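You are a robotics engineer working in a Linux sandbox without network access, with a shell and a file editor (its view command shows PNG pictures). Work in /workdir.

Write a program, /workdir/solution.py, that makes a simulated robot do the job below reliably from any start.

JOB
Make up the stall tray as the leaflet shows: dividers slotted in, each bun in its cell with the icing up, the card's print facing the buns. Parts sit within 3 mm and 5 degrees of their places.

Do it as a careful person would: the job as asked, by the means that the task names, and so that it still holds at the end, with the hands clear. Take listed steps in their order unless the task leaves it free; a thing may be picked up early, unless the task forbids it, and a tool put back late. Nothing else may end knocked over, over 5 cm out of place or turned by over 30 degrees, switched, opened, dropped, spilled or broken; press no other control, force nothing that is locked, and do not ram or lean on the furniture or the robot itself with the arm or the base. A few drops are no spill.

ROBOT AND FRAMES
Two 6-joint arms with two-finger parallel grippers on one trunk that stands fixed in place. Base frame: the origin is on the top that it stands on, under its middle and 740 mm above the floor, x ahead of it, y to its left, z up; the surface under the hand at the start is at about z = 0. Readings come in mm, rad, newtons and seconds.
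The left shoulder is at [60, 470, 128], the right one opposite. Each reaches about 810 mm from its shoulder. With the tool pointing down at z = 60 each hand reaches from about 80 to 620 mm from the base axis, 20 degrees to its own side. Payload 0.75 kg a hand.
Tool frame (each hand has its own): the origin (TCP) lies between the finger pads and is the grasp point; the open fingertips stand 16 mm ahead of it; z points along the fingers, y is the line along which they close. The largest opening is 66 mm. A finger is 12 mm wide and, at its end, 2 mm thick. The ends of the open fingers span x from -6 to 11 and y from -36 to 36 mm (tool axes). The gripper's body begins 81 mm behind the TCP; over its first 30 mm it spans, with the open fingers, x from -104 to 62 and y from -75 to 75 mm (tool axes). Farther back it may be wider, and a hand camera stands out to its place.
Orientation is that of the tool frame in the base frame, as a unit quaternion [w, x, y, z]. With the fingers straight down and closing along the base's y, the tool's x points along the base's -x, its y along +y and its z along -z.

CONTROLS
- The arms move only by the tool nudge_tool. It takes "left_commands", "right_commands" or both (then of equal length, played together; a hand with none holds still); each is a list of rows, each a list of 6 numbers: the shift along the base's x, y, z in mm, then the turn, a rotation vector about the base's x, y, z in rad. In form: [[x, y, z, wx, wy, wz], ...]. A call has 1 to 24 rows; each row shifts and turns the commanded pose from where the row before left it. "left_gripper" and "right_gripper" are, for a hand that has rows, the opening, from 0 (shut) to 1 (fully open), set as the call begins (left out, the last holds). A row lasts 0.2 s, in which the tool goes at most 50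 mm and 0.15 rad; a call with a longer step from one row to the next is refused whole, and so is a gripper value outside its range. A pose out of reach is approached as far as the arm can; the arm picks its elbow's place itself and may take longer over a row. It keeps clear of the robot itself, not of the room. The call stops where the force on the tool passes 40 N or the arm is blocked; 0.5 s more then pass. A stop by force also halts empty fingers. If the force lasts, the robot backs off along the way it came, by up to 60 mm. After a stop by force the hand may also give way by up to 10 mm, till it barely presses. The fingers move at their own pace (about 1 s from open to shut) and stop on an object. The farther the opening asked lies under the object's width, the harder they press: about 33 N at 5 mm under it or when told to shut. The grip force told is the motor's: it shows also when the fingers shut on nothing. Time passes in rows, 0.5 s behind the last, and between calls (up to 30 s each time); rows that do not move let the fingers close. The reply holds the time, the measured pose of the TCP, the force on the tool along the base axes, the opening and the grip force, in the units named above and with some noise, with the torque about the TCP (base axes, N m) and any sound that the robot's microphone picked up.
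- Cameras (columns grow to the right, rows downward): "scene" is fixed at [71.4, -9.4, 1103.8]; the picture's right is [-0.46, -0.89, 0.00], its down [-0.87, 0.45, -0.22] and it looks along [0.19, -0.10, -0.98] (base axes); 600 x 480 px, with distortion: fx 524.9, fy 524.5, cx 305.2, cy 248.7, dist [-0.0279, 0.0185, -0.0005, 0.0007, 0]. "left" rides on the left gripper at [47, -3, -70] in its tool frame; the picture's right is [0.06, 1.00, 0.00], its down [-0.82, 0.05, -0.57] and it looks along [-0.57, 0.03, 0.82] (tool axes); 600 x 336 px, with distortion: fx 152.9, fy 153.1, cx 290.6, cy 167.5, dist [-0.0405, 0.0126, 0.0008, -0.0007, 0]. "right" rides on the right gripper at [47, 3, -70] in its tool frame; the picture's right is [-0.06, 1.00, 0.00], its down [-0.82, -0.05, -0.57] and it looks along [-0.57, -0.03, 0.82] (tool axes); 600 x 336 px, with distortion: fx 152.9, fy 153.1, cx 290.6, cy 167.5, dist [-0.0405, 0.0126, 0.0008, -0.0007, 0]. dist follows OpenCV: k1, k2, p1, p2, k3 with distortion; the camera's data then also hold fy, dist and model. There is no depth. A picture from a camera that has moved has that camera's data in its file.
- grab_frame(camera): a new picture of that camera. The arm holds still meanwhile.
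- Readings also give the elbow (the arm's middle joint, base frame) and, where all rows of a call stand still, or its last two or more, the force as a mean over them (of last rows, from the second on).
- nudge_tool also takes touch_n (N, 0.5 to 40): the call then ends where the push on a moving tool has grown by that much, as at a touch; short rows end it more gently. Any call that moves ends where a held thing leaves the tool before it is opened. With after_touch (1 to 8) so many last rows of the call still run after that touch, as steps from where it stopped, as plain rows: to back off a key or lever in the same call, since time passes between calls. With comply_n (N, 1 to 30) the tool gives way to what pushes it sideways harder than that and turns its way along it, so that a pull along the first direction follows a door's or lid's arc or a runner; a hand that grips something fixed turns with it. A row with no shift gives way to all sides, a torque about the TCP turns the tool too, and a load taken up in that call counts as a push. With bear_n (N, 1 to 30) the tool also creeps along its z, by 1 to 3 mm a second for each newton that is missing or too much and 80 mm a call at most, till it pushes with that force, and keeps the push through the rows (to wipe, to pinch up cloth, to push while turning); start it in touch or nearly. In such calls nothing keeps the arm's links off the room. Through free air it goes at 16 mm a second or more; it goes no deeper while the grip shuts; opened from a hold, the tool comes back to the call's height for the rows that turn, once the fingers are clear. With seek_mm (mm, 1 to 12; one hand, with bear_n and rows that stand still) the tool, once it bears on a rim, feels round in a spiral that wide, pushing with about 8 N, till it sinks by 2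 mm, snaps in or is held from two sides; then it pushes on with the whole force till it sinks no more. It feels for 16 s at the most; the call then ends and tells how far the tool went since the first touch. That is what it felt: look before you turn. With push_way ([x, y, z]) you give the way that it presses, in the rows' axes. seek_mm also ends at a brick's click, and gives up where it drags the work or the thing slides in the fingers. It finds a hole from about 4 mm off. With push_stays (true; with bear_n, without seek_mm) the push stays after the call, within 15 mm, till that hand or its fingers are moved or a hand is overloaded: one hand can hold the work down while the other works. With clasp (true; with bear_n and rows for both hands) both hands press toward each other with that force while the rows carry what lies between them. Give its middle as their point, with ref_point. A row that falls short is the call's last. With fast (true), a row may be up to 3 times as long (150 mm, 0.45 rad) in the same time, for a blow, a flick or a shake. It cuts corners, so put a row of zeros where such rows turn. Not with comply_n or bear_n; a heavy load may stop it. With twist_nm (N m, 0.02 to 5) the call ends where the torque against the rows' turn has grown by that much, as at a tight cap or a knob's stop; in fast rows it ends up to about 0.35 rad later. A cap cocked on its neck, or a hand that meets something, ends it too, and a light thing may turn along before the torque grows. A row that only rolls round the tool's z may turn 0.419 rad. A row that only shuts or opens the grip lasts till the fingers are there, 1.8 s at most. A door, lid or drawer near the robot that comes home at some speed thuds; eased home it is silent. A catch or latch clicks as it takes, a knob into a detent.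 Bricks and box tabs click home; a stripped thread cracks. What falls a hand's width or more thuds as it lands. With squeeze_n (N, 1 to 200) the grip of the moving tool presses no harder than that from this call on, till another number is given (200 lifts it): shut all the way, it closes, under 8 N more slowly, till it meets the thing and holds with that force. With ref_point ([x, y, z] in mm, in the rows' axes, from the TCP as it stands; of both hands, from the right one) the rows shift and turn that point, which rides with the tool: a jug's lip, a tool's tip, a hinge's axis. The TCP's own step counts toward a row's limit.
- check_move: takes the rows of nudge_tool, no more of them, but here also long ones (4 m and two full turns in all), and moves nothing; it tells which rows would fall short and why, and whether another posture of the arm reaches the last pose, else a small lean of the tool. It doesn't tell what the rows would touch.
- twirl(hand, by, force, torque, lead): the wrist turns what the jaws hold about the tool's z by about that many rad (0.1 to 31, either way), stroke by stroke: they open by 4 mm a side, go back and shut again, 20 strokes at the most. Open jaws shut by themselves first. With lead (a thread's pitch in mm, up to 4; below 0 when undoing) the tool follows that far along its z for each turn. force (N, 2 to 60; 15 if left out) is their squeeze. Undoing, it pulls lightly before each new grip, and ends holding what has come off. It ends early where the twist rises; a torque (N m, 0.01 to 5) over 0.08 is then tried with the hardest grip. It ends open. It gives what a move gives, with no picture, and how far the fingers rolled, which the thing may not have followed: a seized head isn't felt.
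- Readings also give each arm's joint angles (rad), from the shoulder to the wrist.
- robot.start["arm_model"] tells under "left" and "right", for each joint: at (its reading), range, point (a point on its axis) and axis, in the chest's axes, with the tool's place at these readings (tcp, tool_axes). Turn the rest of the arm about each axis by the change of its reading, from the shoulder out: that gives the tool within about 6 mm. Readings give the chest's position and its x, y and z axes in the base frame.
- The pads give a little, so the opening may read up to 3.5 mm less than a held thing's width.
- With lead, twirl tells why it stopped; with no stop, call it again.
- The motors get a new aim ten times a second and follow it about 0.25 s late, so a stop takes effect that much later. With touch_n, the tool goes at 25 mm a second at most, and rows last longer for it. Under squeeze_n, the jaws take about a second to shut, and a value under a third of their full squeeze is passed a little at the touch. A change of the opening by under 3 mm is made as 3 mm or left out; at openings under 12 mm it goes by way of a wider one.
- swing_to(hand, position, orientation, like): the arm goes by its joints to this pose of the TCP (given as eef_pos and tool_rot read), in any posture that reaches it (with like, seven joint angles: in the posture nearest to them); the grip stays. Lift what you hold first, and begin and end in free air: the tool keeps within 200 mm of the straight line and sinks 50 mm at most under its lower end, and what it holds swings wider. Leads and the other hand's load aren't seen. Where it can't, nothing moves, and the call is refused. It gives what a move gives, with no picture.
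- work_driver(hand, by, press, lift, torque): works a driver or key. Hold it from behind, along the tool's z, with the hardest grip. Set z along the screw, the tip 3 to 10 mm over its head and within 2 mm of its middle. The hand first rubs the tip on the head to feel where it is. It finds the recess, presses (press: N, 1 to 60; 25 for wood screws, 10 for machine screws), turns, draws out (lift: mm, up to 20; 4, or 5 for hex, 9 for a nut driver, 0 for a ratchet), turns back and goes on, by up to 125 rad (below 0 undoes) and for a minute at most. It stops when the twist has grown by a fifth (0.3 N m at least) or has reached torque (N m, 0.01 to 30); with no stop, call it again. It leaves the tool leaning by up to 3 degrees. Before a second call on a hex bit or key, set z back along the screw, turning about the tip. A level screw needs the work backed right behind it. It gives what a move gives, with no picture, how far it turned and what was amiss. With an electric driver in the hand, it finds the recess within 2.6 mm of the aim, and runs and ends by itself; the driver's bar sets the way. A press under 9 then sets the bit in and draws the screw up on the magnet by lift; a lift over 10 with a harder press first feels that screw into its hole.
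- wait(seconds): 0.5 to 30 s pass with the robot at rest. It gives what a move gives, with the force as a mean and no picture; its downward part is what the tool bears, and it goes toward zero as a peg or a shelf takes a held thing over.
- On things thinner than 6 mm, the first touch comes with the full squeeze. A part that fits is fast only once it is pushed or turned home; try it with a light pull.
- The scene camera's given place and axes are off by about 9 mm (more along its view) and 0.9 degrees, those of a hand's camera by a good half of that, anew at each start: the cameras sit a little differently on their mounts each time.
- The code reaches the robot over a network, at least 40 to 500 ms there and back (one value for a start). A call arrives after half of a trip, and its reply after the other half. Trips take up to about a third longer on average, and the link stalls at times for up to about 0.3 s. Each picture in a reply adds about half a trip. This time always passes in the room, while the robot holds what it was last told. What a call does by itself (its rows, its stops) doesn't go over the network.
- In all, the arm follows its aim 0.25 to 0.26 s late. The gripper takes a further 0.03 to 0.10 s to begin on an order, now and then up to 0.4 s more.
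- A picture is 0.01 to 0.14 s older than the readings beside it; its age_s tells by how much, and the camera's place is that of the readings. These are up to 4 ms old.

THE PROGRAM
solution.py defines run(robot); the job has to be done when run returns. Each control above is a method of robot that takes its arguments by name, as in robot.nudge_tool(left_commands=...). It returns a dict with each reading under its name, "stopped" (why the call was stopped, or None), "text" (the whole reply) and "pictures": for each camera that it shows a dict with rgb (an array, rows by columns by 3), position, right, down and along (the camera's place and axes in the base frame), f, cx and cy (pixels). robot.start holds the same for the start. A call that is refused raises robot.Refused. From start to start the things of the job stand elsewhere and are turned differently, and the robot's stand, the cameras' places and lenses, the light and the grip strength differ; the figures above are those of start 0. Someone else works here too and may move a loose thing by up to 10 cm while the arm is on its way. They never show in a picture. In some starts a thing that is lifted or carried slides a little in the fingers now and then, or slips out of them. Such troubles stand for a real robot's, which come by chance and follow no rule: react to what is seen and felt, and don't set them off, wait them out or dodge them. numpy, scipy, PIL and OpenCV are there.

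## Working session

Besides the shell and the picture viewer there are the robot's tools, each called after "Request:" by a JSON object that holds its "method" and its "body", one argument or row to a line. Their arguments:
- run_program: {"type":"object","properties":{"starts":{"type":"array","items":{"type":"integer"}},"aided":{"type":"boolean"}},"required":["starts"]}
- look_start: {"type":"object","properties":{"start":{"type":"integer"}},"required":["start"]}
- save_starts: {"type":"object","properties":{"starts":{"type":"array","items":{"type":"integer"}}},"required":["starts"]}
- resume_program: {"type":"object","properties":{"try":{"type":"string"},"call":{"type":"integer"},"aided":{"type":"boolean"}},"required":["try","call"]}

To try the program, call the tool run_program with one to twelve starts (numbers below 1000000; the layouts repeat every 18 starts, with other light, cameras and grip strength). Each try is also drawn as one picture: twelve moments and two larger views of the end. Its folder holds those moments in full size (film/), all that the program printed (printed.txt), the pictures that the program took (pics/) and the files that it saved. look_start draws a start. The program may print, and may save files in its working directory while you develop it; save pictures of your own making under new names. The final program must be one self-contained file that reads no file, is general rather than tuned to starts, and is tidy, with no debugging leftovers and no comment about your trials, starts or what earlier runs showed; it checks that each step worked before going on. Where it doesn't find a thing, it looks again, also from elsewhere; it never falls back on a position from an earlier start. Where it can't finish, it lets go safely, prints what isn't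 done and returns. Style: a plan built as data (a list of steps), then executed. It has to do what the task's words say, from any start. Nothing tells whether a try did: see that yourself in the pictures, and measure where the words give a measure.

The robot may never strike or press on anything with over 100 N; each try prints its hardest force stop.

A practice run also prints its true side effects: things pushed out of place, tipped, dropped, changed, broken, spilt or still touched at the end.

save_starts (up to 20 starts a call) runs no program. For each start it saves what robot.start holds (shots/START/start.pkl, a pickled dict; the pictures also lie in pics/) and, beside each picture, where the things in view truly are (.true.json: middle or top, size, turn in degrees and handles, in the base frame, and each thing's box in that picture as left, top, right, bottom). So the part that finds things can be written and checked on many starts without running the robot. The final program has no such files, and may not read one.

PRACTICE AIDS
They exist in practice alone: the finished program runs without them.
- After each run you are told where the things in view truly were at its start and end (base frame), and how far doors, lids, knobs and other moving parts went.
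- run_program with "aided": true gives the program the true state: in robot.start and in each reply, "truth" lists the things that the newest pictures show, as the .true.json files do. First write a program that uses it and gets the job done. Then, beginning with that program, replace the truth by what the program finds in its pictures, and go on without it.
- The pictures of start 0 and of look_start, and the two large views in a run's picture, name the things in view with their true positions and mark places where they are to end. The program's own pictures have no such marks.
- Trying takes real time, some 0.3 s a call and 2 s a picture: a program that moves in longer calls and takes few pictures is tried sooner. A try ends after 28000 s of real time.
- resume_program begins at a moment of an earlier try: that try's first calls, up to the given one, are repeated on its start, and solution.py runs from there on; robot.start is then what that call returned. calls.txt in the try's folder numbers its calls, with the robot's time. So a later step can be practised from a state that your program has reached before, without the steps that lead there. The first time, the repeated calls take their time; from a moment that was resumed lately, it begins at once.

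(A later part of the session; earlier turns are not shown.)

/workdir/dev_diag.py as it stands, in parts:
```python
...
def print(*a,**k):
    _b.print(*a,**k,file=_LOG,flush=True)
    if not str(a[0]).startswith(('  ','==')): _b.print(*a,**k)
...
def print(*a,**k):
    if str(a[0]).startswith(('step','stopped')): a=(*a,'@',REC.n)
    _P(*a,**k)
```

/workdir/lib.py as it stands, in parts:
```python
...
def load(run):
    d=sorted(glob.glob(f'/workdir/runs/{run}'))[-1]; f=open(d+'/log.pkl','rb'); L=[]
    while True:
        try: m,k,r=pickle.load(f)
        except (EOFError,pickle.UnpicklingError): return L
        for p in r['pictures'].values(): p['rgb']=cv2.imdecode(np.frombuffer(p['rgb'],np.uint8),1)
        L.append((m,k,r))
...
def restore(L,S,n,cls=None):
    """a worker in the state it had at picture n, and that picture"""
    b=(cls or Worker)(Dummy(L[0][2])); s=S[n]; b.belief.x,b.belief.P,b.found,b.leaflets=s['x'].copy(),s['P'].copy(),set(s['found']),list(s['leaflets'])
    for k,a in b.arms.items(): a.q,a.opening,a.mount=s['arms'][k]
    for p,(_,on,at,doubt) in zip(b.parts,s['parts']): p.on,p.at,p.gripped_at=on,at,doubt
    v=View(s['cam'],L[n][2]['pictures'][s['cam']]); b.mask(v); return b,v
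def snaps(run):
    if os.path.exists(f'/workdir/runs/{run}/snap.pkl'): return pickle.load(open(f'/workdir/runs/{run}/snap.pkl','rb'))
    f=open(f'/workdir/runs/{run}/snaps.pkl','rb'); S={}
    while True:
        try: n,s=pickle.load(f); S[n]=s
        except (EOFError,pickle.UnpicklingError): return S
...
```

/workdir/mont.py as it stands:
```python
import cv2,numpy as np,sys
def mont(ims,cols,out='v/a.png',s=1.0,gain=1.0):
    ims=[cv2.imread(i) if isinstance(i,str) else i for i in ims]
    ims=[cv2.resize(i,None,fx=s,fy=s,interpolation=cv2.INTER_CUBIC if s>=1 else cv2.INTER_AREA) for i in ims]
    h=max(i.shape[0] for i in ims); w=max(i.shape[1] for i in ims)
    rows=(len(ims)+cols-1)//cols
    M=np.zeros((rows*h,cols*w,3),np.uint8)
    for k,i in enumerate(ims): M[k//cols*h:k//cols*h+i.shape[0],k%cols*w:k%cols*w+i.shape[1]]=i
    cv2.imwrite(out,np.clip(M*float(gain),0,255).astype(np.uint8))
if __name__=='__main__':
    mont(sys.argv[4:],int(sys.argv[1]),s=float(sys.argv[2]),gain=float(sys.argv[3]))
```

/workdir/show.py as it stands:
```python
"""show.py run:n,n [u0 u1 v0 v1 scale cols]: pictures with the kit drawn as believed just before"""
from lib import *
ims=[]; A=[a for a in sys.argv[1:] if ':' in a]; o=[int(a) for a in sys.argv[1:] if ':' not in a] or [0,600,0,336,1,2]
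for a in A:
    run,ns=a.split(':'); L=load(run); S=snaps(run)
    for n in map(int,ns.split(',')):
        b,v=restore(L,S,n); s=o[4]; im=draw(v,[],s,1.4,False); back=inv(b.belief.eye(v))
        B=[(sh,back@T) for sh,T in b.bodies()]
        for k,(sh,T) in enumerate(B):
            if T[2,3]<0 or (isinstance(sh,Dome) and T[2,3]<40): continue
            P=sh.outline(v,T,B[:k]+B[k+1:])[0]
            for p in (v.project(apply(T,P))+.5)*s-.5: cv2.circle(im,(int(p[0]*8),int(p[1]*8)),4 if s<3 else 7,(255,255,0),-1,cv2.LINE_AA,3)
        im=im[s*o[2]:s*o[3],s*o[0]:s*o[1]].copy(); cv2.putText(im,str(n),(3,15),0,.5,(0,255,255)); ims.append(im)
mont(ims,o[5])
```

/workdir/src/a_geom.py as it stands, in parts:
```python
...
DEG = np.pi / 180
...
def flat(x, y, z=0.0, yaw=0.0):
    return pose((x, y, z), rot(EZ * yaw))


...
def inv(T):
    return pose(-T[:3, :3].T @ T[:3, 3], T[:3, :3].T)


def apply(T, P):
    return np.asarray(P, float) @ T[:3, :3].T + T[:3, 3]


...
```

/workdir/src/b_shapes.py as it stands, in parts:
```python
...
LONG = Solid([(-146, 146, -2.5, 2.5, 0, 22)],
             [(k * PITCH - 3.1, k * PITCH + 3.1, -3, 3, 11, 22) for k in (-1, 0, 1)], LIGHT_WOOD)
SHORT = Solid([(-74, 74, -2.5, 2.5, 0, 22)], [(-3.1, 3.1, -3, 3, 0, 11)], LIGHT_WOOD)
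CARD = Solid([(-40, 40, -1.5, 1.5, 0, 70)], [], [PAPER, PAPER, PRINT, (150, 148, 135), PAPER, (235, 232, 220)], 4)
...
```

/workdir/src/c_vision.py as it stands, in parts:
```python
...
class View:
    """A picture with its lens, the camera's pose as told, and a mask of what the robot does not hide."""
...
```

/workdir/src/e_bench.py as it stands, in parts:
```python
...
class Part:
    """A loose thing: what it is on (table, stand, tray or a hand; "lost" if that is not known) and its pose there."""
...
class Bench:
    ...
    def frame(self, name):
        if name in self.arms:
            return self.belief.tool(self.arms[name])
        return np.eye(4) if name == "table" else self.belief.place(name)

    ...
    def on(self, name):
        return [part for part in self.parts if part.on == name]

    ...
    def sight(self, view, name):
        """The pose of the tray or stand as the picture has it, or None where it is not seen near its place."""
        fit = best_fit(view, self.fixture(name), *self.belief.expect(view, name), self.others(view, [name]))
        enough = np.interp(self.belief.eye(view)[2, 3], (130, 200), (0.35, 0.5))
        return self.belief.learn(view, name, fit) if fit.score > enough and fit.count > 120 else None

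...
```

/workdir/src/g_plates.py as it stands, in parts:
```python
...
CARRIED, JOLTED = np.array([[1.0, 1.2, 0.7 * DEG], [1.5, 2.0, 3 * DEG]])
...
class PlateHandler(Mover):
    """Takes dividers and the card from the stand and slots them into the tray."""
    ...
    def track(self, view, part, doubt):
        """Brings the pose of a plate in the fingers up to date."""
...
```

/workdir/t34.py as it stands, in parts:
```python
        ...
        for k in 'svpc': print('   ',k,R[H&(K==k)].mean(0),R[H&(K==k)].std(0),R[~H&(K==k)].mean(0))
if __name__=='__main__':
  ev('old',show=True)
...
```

View /workdir/v/a.png

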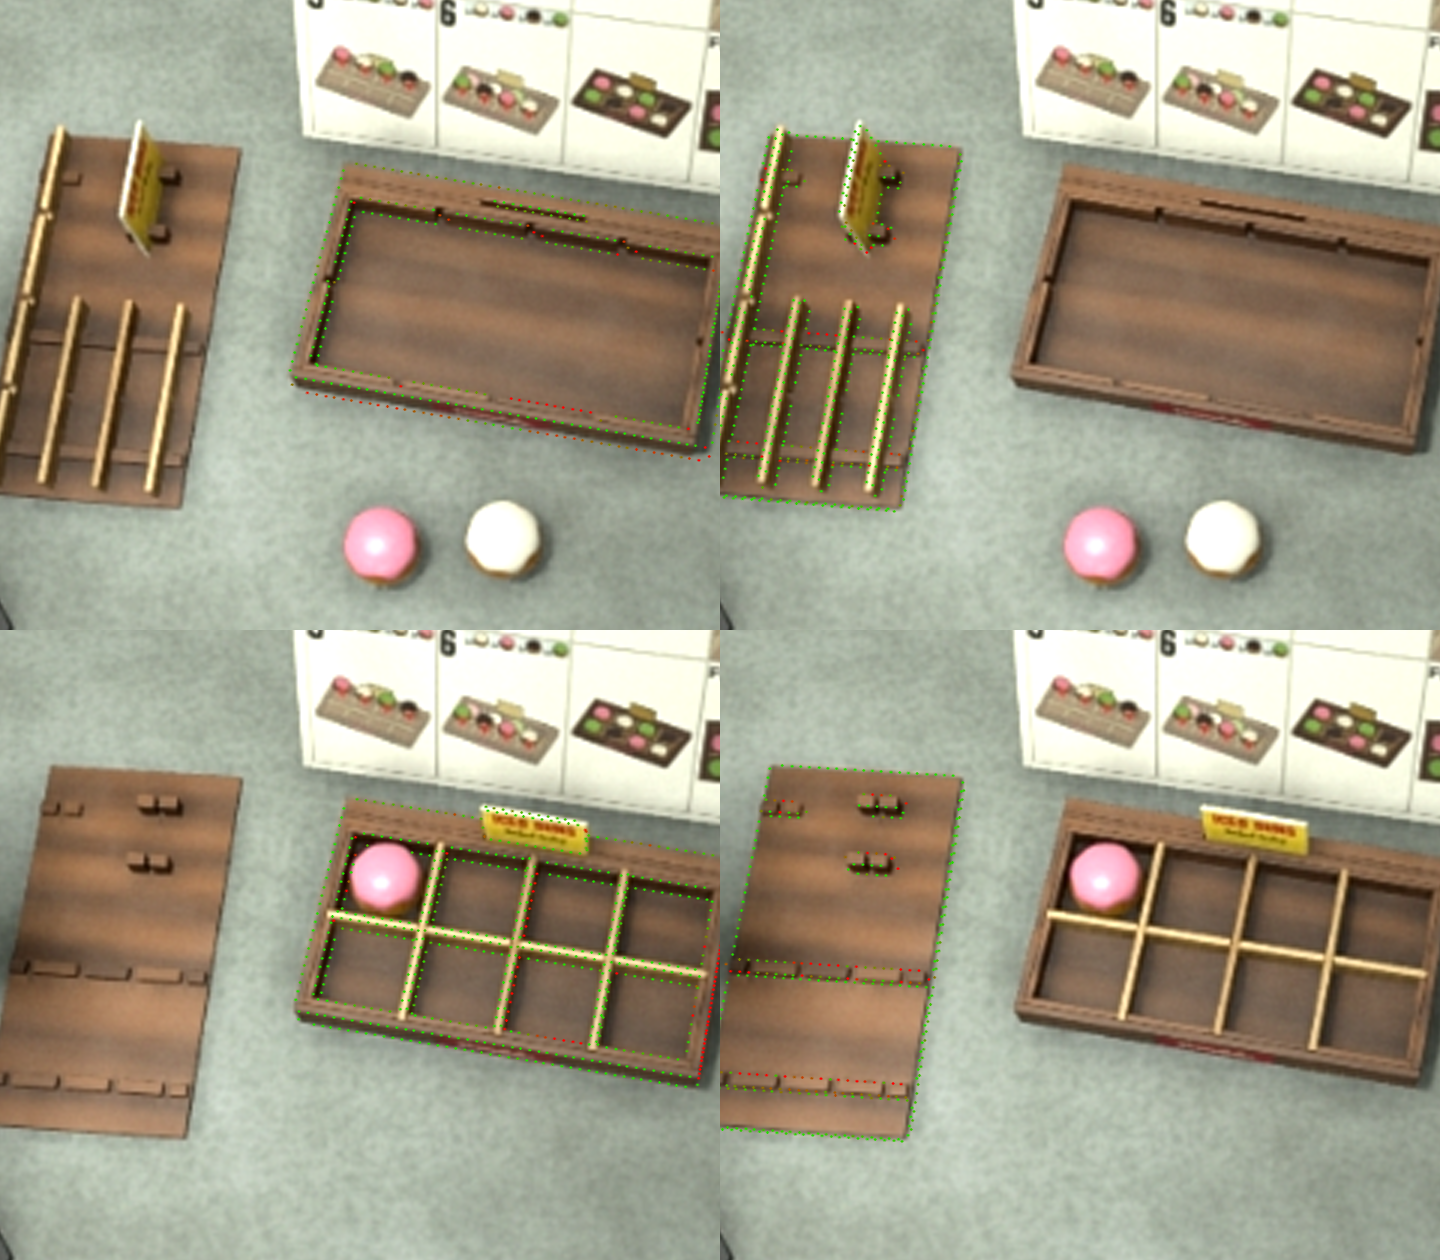

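```bash
cd /workdir; cat > moves.py <<'E'
"""moves.py RUN...: things whose true place changes by over 4 mm while no hand is believed to hold or take them"""
from lib import *
for run in sys.argv[1:]:
    S=snaps(run); known={}; 
    for n in sorted(S):
        held=[p[0] for p in S[n]['parts'] if p[1] in('left','right')]
        for t in S[n]['truth']:
            if not any(k in t['name'] for k in('tray','stand','bun','leaflet')): continue
            c=np.array(t['centre']); K=known.setdefault(t['name'],[])
            d=[np.linalg.norm(k[1]-c) for k in K]
            if d and min(d)<4: K[np.argmin(d)]=(n,c) if 'bun' not in t['name'] else (n,K[np.argmin(d)][1]); continue
            if 'bun' in t['name']:
                if c[2]<23 and len(K)>=2 and t['name'] not in held or (t['tilt']>15 and t['name'] not in held): print(run[4:],n,S[n]['caller'],t['name'],c,'tilt',t['tilt'],'before',[(k[0],k[1][:2].tolist()) for k in K[:2]])
                if c[2]<23 or t['tilt']>15: K.append((n,c))
            else:
                if K: print(run[4:],t['name'],K[0],'->',n,S[n]['caller'],c)
                K[:]=[(n,c)]
E
python3 moves.py 012_start{5,7,9,10} | cut -c1-190;  sed -n '/== step 5/,/== step 6/p' runs/012_start10/diag.txt | head -42| cut -c1-150
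```

```text
start9 wooden stall tray (38, array([364., -36.,  14.])) -> 41 lower [363. -32.  14.]
start9 wooden stall tray (190, array([357., -24.,  14.])) -> 194 lower [357. -20.  14.]
start9 wooden stall tray (194, array([357., -20.,  14.])) -> 197 lower [356. -16.  14.]
start9 269 take_bun strawberry bun [ 291. -492.   19.] tilt 0 before [(267, [282.0, -486.0]), (209, [386.0, -422.0])]
start9 269 take_bun chocolate bun [ 245. -363.   22.] tilt 150 before [(269, [133.0, -43.0]), (261, [181.0, -218.0])]
start10 wooden stall tray (115, array([ 392., -137.,   14.])) -> 118 lower [ 385. -137.   14.]
start10 wooden stall tray (125, array([ 383., -139.,   14.])) -> 128 lower [ 378. -140.   14.]
start10 wooden stall tray (175, array([ 378., -146.,   14.])) -> 177 lower [ 374. -148.   14.]
start10 wooden stall tray (273, array([ 371., -158.,   14.])) -> 276 lower [ 371. -165.   14.]
== step 5 card stand t 428.8 call 181
     186 spot card stand [-0.19 -0.4   0.01 -0.27  0.   -0.04]
     188 spot card stand [ 0.19 -0.72 -0.03 -0.53  0.   -0.04]
     192 took left open 2.1 slip [ 1.08 -1.92  4.89 -1.49 -0.43 -0.1 ]
     209 seen [ 1.85 81.9  84.9 ] tilt 0.1 true-seen [-0.6 -0.4 -0.9] tilt 1 [-5.9 -0.5  1.6]
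     211 seen [ 5.31 81.94 72.67] tilt 9.4 true-seen [ 0.   0.  -0.7] tilt 9 [-5.9 -0.6  1.5]
     216 settle [ 0.5 -0.7  0. ]
     217 stage 0 [-1.4  0.4  0.4 26.  39.8] -> [-3.8 -0.4 -0.5 17.6 32.8]
     218 seen [ 4.29 82.63 65.99] tilt 11.3 true-seen [-0.8  0.6 -1. ] tilt 11 [-5.9 -0.5  1.6]
     220 stage 1 [-2.5 -0.5 -0.9 17.9 33.5] -> [ 2.4  0.4  0.4 12.8 16. ]
     221 seen [-4.13 84.18 56.48] tilt 5.3 true-seen [ 5.7 -0.7 -2.5] tilt 2 [-14.3   0.7   4.8]
     226 settle [ 0.2 -0.1 -0.3]
     227 stage 0 [-2.   0.2  0.6 25.8 39.9] -> [-3.4  2.5  2.3 22.6 38. ]
     228 seen [ 3.98 84.54 72.25] tilt 12.9 true-seen [ 5.7 -0.1 -4.3] tilt 7 [-15.7   2.3   6.4]
     230 settle [-0.  -0.1  0.1]
     231 stage 0 [-2.2 -0.  -0.2 26.1 39.8] -> [-5.   2.6  2.9 22.8 38.7]
     232 seen [ 5.49 83.28 67.01] tilt 6.3 true-seen [ 4.1  0.1 -1. ] tilt 5 [-10.5  -1.7   1.2]
step 5: the card does not go into its slots @ 232
== step 5 card right t 555.9 call 235
     237 seen [ 2.85 81.33 84.44] tilt 0.6 true-seen [ 0.4 -0.1  0.6] tilt 2 [-7.5 -4.8  0.7]
     239 seen [ 4.51 81.61 72.65] tilt 9.7 true-seen [0.8 0.4 0.3] tilt 8 [-7.4 -4.6  0.7]
     242 settle [-0.   0.6  0.4]
     243 stage 0 [-2.8  0.   0.3 26.4 40.5] -> [-2.4  0.7  0.7 14.6 29.5]
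     244 seen [ 2.12 83.41 63.46] tilt 12.3 true-seen [ 4.5  0.4 -0.5] tilt 9 [-12.6  -4.8   2. ]
     249 settle [ 0.1 -0.3  0.3]
     250 stage 0 [-1.9  0.1 -0.3 26.3 40.1] -> [-2.6 -0.7 -0.4 15.4 30.6]
     251 seen [ 0.55 82.43 62.13] tilt 10.1 true-seen [4.6 0.5 0.9] tilt 8 [-12.3  -5.6   1.1]
     253 settle [-0.8  0.1  0.1]
     254 stage 0 [-2.4 -0.8 -0.6 26.1 39.9] -> [-3.3  2.7  3.  20.2 35.8]
     255 seen [ 5.1  86.15 69.63] tilt 12.0 true-seen [ 3.5  0.4 -0.6] tilt 9 [-10.8  -4.4   1.7]
step 5: the card does not go into its slots @ 255
== step 5 card right t 612.6 call 258
     260 seen [-1.44 83.88 86.08] tilt 0.4 true-seen [4.7 0.3 0.9] tilt 3 [-12.3  -5.5   1.4]
     262 seen [10.7  81.56 76.29] tilt 10.6 true-seen [-2.7  0.  -3.3] tilt 7 [-4.9 -0.6  2.1]
     268 settle [-1.7  0.6 -0.7]
     269 stage 0 [-3.  -1.7 -1.2 25.3 39.4] -> [-1.9  0.2  0.3 16.1 31.1]
     270 seen [ 3.66 82.61 64.64] tilt 11.8 true-seen [-0.5  0.6 -3.6] tilt 8 [-8.  -0.5  3. ]
     272 stage 1 [-3.5 -0.2 -0.9 16.2 32.6] -> [ 1.7 -0.1 -0.3 14.1 17.2]
     273 seen [-1.75 84.58 58.69] tilt 5.4 true-seen [ 1.6 -1.2 -5.7] tilt 2 [-11.8   2.    6.3]
     275 stage 1 [-5.   0.5  0.7 14.2 21.5] -> [ 1.1 -0.2 -0.2 13.7 16.7]
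     276 seen [-4.47 83.41 54.13] tilt 0.5 true-seen [ 3.2 -0.9 -4.1] tilt 5 [-12.6  -0.9   4. ]
     277 stage 2 [-4.6  0.5 -0.1 13.  13.2] -> [-1.1  1.9  2.2  4.1  4.8]
```

```bash
cd /workdir; python3 - <<'E'
from lib import *
for r,a,b in (('012_start10',190,212),('012_start6',145,182)):
    S=snaps(r); print([(n,S[n]['cam'][0],S[n]['caller']) for n in sorted(S) if a<n<b])
E
python3 show.py 012_start10:194,196,198,200,207,209 150 450 0 260 2 3
```

```text
[(192, 'l', 'take_plate'), (195, 'l', 'hand_over'), (197, 'r', 'look_aslant'), (199, 'r', 'grasp_plate'), (201, 'r', 'grasp_plate'), (207, 'r', 'hand_over'), (209, 'r', 'lower'), (211, 'r', 'lower')]
[(147, 'l', 'take_plate'), (150, 'l', 'hand_over'), (152, 'r', 'look_aslant'), (154, 'r', 'grasp_plate'), (156, 'r', 'grasp_plate'), (159, 's', 'take_stock'), (161, 'l', 'hand_over'), (163, 'r', 'look_aslant'), (165, 'r', 'grasp_plate'), (167, 'r', 'grasp_plate'), (173, 'r', 'hand_over'), (175, 'r', 'lower'), (177, 'r', 'lower'), (179, 'r', 'lower')]Traceback (most recent call last):
  File "/workdir/show.py", line 7, in <module>
    b,v=restore(L,S,n); s=o[4]; im=draw(v,[],s,1.4,False); back=inv(b.belief.eye(v))
        ~~~~~~~^^^^^^^
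  File "/workdir/lib.py", line 44, in restore
    b=(cls or Worker)(Dummy(L[0][2])); s=S[n]; b.belief.x,b.belief.P,b.found,b.leaflets=s['x'].copy(),s['P'].copy(),set(s['found']),list(s['leaflets'])
                                         ~^^^
KeyError: 194
```

View /workdir/v/a.png

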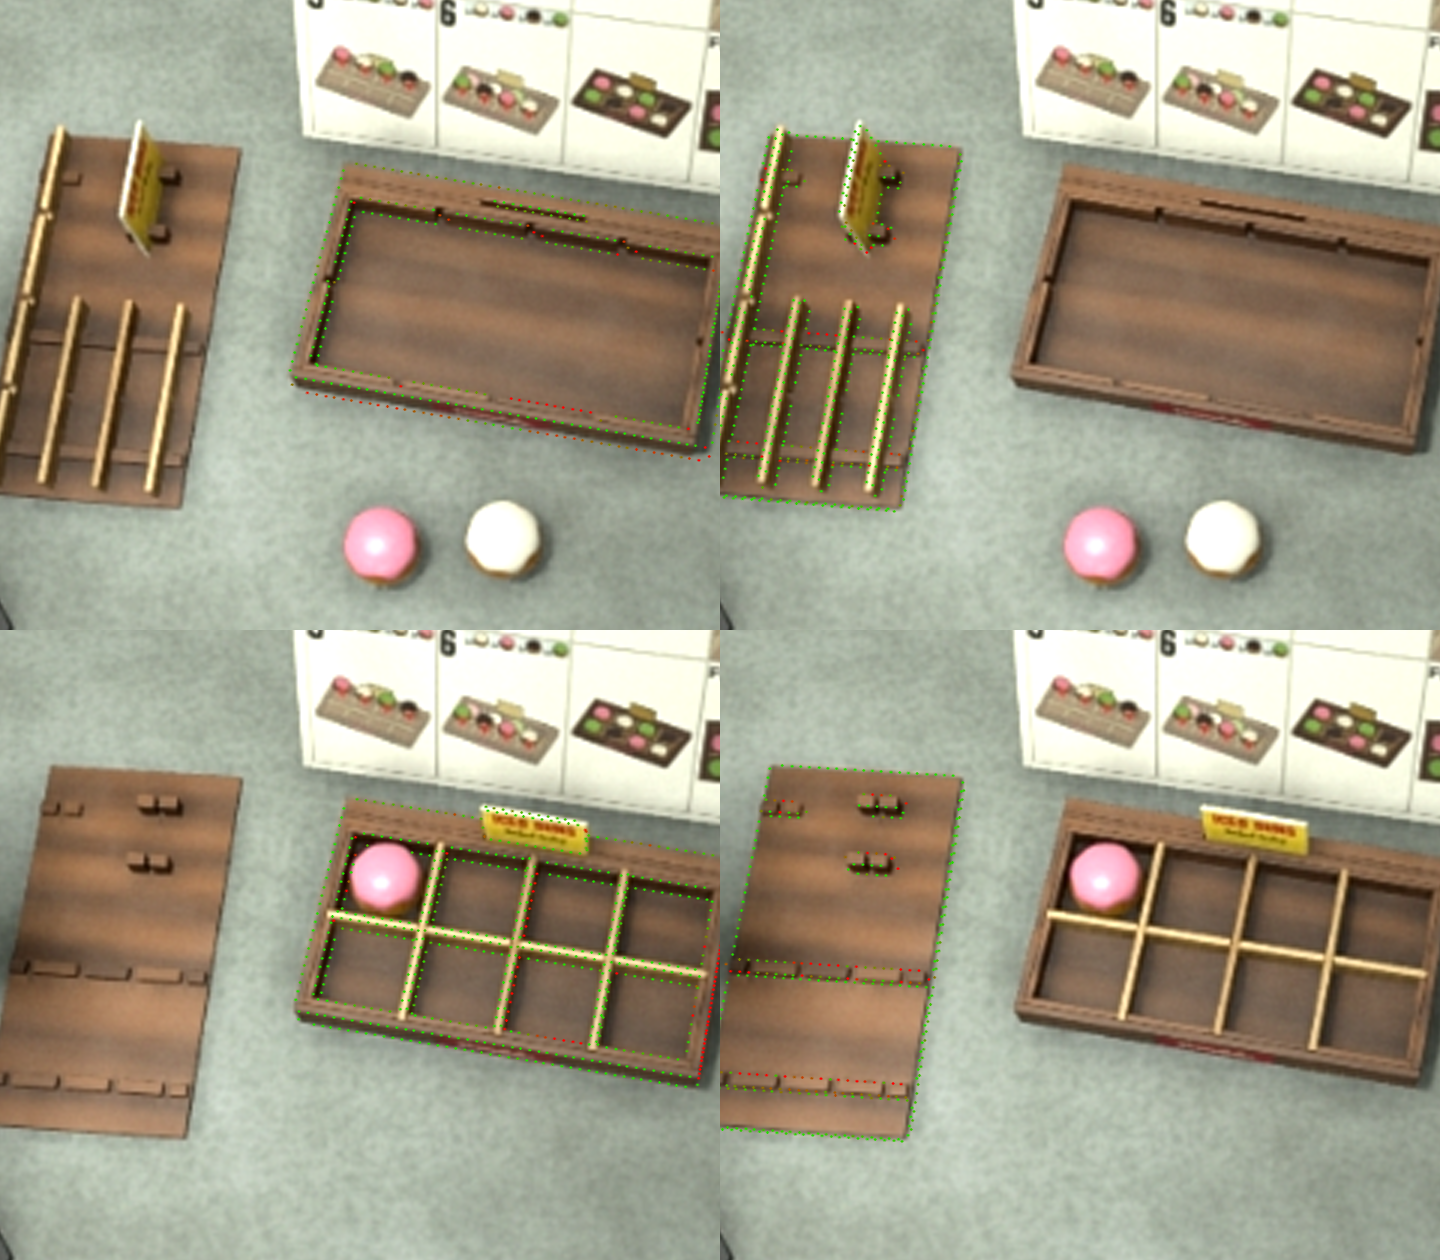

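```bash
cd /workdir; python3 show.py 012_start10:197,199,201,207,221,192 012_start6:152,156,175 170 430 0 220 2 3
```

```text
(no output)
```

View /workdir/v/a.png

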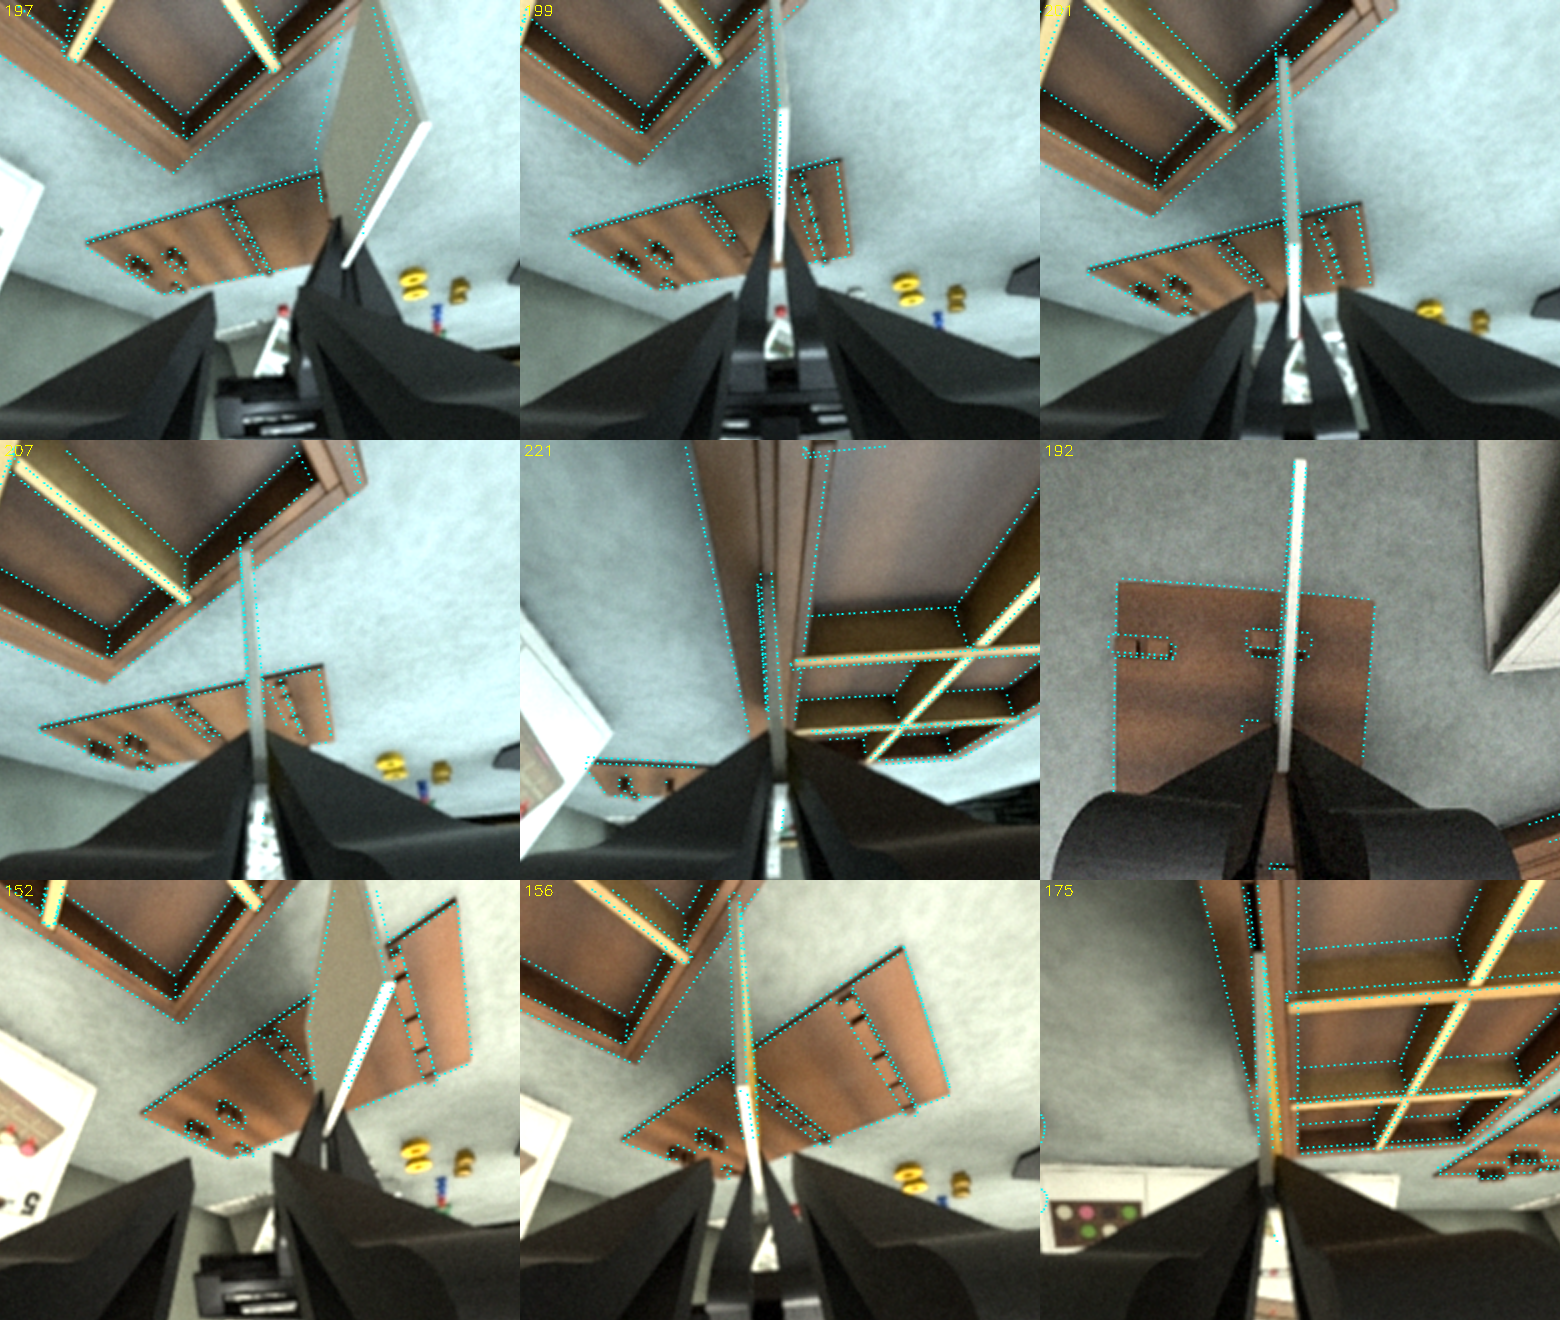

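```bash
cd /workdir; python3 show.py 012_start1:49,51,53 012_start3:21,75,77,79 012_start5:44,123 012_start7:21 255 345 20 290 3 10; cat t26.py | head -40; cat t25.py | head -30
```

```text
from lib import *
import copy
exec(open('strip.py').read())
C=pickle.load(open('inhand2.pkl','rb'))
SH=[LONG,CARD,SHORT,SHORT,SHORT]; ims=[]; show=sys.argv[1:]; E=[]
class Plain(Solid):
    def judge(s,p,w): return super().judge(p,0*w)
for i,q in enumerate(C):
    sh=SH[q['k']]; anchor=q['at0'].copy(); o=[]; pl=copy.copy(sh); pl.__class__=Plain; last=None
    for j,p in enumerate(q['pics']):
        v=View(p['cam'],p['pic']); v.free=p['free']; t0=time.time()
        others=[(globals()[s],T) for s,T in p['others']]
        jolt=j>1 and p['n']-last>2; last=p['n']
        doubt=np.array([1.5,1.5,4*DEG] if jolt else [1,1,.5*DEG])
        at=anchor
        f=Fit(v,pl,inv(q['mount'])@at,spread(.01,.5,.01,.5*DEG,1e-4,.6*DEG),[],NEAR[1:])
        at=q['mount']@f.T
        M,m=Strip(v,sh,inv(q['mount'])@at).slide(apply(inv(at),[2,0,8])*[1,0,1],doubt)
        f=Fit(v,pl,inv(q['mount'])@anchor@M,spread(.01,.5,.01,.5*DEG,1e-4,.6*DEG),[],NEAR[1:])
        at=q['mount']@f.T
        if np.linalg.norm(untwist(M)/[2.5,1,3,1,1.5*DEG,1])>1: anchor=anchor@M
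        d=untwist(inv(q['at0'])@at); s=''
        if p['true']:
            e=apply(inv(at),p['true'][0])-sh.bounds.mean(0); tilt=np.degrees(np.arcsin(at[:3,0]@p['true'][2])); E.append(e)
            s='e%s p%.0f/%s'%(e.round(1),tilt,p['true'][1])
        if j<3 or jolt or j==len(q['pics'])-1: o.append('%d%s m%.0f l%.1f yaw%.2f %s'%(j,'J' if jolt else '',m,f.score,d[5]/DEG,s))
        if f'{i},{j}' in show:
            im=draw(v,[f],4,1.6,False); T=inv(q['mount'])@at
            for e in sh.edges:
                if abs(e[0,1]-e[1,1])>1:
                    for pt in e:
                        uv=(v.project(apply(T,pt*[1,1.6,1]))+.5)*4-.5; cv2.circle(im,(int(uv[0]),int(uv[1])),2,(255,0,0),-1)
            ims.append(im[:,4*255:4*325])
    print(i,'LCSSS'[q['k']],' | '.join(o).replace('  ',' '))
if ims: mont(ims,7)
print(np.median(np.abs(E),0),np.percentile(np.abs(E),90,0))
from lib import *
C=pickle.load(open('inhand2.pkl','rb'))
SH=[LONG,CARD,SHORT,SHORT,SHORT]
ims=[]
for a in sys.argv[1:]:
    i,j=map(int,a.split(',')); q=C[i]; p=q['pics'][j]; sh=SH[q['k']]
    v=View(p['cam'],p['pic']); v.free=p['free']; T=inv(q['mount'])@p['at']; eye=inv(T)[:3,3]*[1,0,1]
    th=np.arange(-85,85,0.1)*DEG; ways=np.c_[np.sin(th),0*th,-np.cos(th)]
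    t=sh.cast(eye,ways)[0]; hit=np.isfinite(t); t=np.interp(th,th[hit],t[hit]); P=apply(T,eye+ways*t[:,None])
    c=np.log(v.colours(v.project(P)[None])[0]+4); s=v.shows(P)
    im=np.full((210,1700,3),255,np.uint8); im[:14]=np.clip(np.exp(c[:,::-1])*1.3,0,255); im[14:20,~s]=0; im[200:,hit]=(0,150,255)
    for y,col in (((c.mean(1)-3)*60,(0,0,0)),((2*c[:,1]-c[:,0]-c[:,2])*150+60,(0,160,0)),((c[:,0]-c[:,1])*150+60,(0,0,255))):
        cv2.polylines(im,[np.c_[np.arange(len(th)),200-y].astype(np.int32)],False,col)
    cv2.line(im,(0,140),(1700,140),(200,200,200))
    for e in sh.edges:
        if abs(e[0,1]-e[1,1])>1: x=int((np.arctan2(e[0,0]-eye[0],eye[2]-e[0,2])/DEG+85)*10); cv2.line(im,(x,185),(x,210),(255,0,0))
    cv2.putText(im,a,(5,40),0,.7,(0,0,0)); 
    if inv(T)[0,2]<0: im=im[:,::-1]
    ims.append(im[:,600:])
cv2.imwrite('v/a.png',np.vstack(ims))
```

View /workdir/v/a.png

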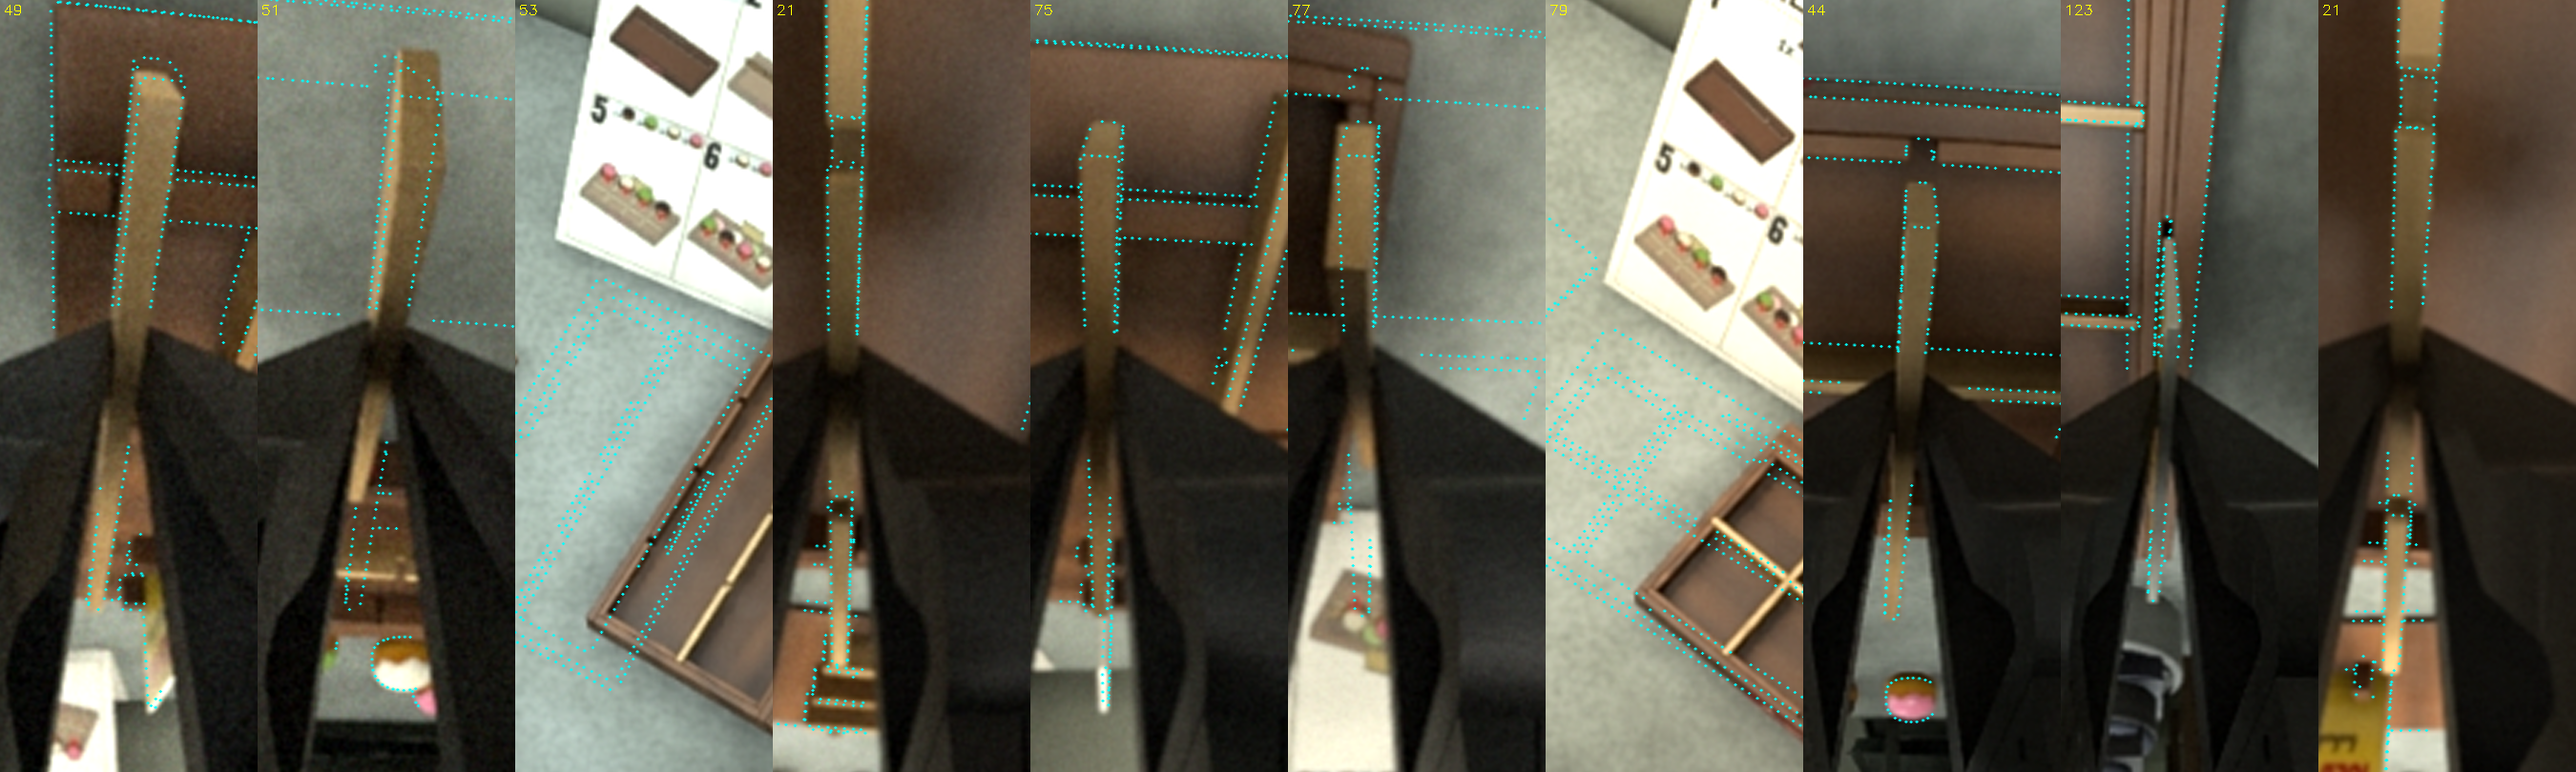

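```bash
cd /workdir; cat > plateset.py <<'E'
"""plateset.py OUT RUN... : sequences of pictures of held plates with their true middle in the tool frame"""
from lib import *
out=[]
for run in sys.argv[2:]:
  L=load(run); S=snaps(run); seq={}
  for n in sorted(S):
    s=S[n]
    for key in list(seq):
        if s['parts'][key[0]][1]!=key[1] or s['caller']=='regrip': del seq[key]
    if s['cam']=='scene' or s['caller'] not in('take_plate','hand_over','lower','carry'): continue
    b,v=restore(L,S,n); parts=b.on(v.camera)
    if not parts: continue
    part=parts[0]; key=(b.parts.index(part),v.camera); arm=b.arms[v.camera]
    if key not in seq: seq[key]=dict(run=run,k=key[0],at0=part.gripped_at,mount=arm.mount,pics=[]); out.append(seq[key])
    true=None; tr=[t for t in s['truth'] if 'tray' in t['name']]; H=b.frame(v.camera); mid=apply(H@part.at,part.shape.bounds.mean(0))
    ts=[t for t in s['truth'] if part.name in t['name'] and 'stand' not in t['name']]
    t=min(ts,key=lambda t:np.linalg.norm(t['centre']-mid)) if ts else None
    if tr and t and s['caller']=='lower':
        T=b.sight(v,'tray')
        if T is not None: true=apply(inv(b.frame(v.camera))@T@inv(flat(*tr[0]['centre'][:2],0,tr[0]['yaw']*DEG)@flat(0,-8.1)),t['centre'])
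    pic=dict(L[n][2]['pictures'][v.camera]); pic['rgb']=cv2.imencode('.png',pic['rgb'])[1]
    prev=seq[key]['pics']
    seq[key]['pics'].append(dict(n=n,cam=v.camera,pic=pic,free=np.packbits(v.free),true=true,tilt=t and t['tilt'],up=b.frame(v.camera)[2,:3],caller=s['caller'],
        jolt=bool(prev) and prev[-1]['caller']=='lower' and (n-prev[-1]['n']>2 or prev[-1]['jolt']) or (not prev and s['caller']=='hand_over')))
pickle.dump(out,open(sys.argv[1],'wb')); print(len(out),sum(len(q['pics']) for q in out))
E
python3 plateset.py pl1.pkl 012_start{1,3,5,6} > o1.txt 2>&1 & python3 plateset.py pl2.pkl 012_start{7,9,10} 011_start{0,4} ; wait; cat o1.txt
cat > t40.py <<'E'
from lib import *
SH=[LONG,CARD,SHORT,SHORT,SHORT]
def sets(*fs):
    C=[q for f in fs for q in pickle.load(open(f,'rb'))]
    for q in C:
        for p in q['pics']:
            p['v']=View(p['cam'],dict(p['pic'],rgb=cv2.imdecode(p['pic']['rgb'],1))); p['v'].free=np.unpackbits(p['free']).reshape(p['v'].free.shape); p['v'].image=p['v'].image
    return C
def ev(C,most=7,verbose=True):
    E=[]
    for i,q in enumerate(C):
        part=Part('p',SH[q['k']],q['pics'][0]['cam'],q['at0']); part.gripped_at=q['at0']; o=[]
        me=type('B',(),{'arms':{part.on:type('A',(),{'mount':q['mount'],'opening':np.ptp(part.shape.bounds[:,1])-1})}})()
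        for p in q['pics'][:most]:
            PlateHandler.track(me,p['v'],part,JOLTED if p['jolt'] else CARRIED)
            tilt=np.degrees(np.arccos(min(part.at[:3,2]@p['up'],1))); dt=tilt-p['tilt'] if p['tilt'] is not None else 0
            e=np.zeros(3) if p['true'] is None else apply(inv(part.at),p['true'])-part.shape.bounds.mean(0)
            E.append((q['k']==1,e[0],e[2],dt))
            if max(abs(e[0]),abs(e[2]))>2.2 or abs(dt)>2.5: o.append('%d%s(%.0f,%.0f,%.0f/%s)'%(p['n'],'J'*p['jolt'],e[0],e[2],tilt,p['tilt']))
        if o and verbose: print(q['run'][1:].replace('_start',':'),'LCSSS'[q['k']],part.on[0],'lean %.0f'%np.degrees(np.arccos(-q['at0'][2,2])),*o)
    E=np.array(E)
    for k in (0,1): print('card' if k else 'div',(E[:,0]==k).sum(),np.percentile(np.abs(E[E[:,0]==k,1:]),[75,95],0).ravel())
if __name__=='__main__':
    C=[q for q in (pickle.load(open(f,'rb')) for f in sys.argv[1:])]; del C
    for f in sys.argv[1:]: ev(sets(f))
E
python3 t40.py pl1.pkl pl2.pkl
```

```text
31 204
17 107
12:1 S l lean 10 51(0,0,2/21)
12:3 L l lean 0 32J(0,2,1/4)
12:3 S l lean 10 63J(-3,3,2/0)
12:3 S l lean 10 77(0,0,1/30)
12:5 L l lean 0 21(1,-3,3/4) 25(1,-3,3/2) 30J(0,3,3/0)
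12:5 S l lean 10 81J(-1,3,3/1) 83J(-2,2,2/0)
12:6 S l lean 20 78J(-1,-4,4/1)
12:6 S l lean 10 106J(1,3,2/1) 108J(3,3,4/1)
12:6 S l lean 10 124(-0,-2,6/5) 133J(4,-3,1/1) 135J(3,-2,2/1)
12:6 C r lean 40 175(-3,-5,1/2) 177(-3,-5,9/12) 179(1,-5,12/12) 187J(5,-6,13/11) 191J(4,-8,11/8) 194J(5,-5,0/1)
div 77 [1.09 1.46 1.02 2.48 2.85 2.84]
card 16 [2.66 4.86 1.23 4.9  6.36 2.64]
12:7 L l lean 0 26J(-0,-3,7/3) 29J(1,-2,3/4) 33J(-0,-5,6/1) 36J(1,-2,3/4)
12:7 S l lean 10 70J(-1,4,3/0)
12:7 S l lean 10 96J(-1,1,4/0)
12:7 C l lean 20 145(2,-3,11/10) 150J(3,-4,11/10) 155J(-4,1,3/1)
12:9 L l lean 0 27J(1,-4,3/2) 30J(-2,9,7/0) 35J(-2,17,3/9) 38J(-1,14,2/7)
12:9 S l lean 10 92J(-2,3,3/2) 94J(-3,2,1/0)
12:9 S r lean 40 160J(-3,-2,8/6) 165J(-2,-0,1/0)
12:9 C l lean 20 185J(-2,0,11/11) 190J(-5,-4,7/0) 194J(-4,3,5/4)
12:10 L l lean 30 31J(1,0,3/0)
12:10 S r lean 30 65J(6,0,8/5) 71J(-3,-2,5/5)
12:10 S r lean 30 115J(4,2,6/5) 118J(5,3,1/1) 125J(3,-3,6/4)
12:10 S r lean 30 169J(-1,-1,5/1) 172J(-1,-6,12/3) 175J(-4,5,5/10)
12:10 C r lean 40 221J(6,-2,5/2) 228J(7,-3,13/7) 232J(4,-1,6/5)
11:0 L l lean 0 32J(1,8,4/3) 35J(1,7,7/1) 37J(0,6,6/1)
11:0 S l lean 10 66J(7,-2,1/0) 71J(1,-4,2/0)
11:0 S l lean 10 129J(-5,1,2/0)
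11:4 L l lean 0 28J(-0,9,7/1) 30J(-1,9,7/0)
11:4 S l lean 10 109J(3,3,4/2) 111J(2,3,2/0)
11:4 C l lean 10 131J(1,-3,11/11) 134J(-2,2,4/2) 136J(-5,4,3/1)
div 143 [1.2  1.37 1.13 2.68 6.26 5.36]
card 34 [2.32 1.9  1.19 5.19 3.75 4.12]
```

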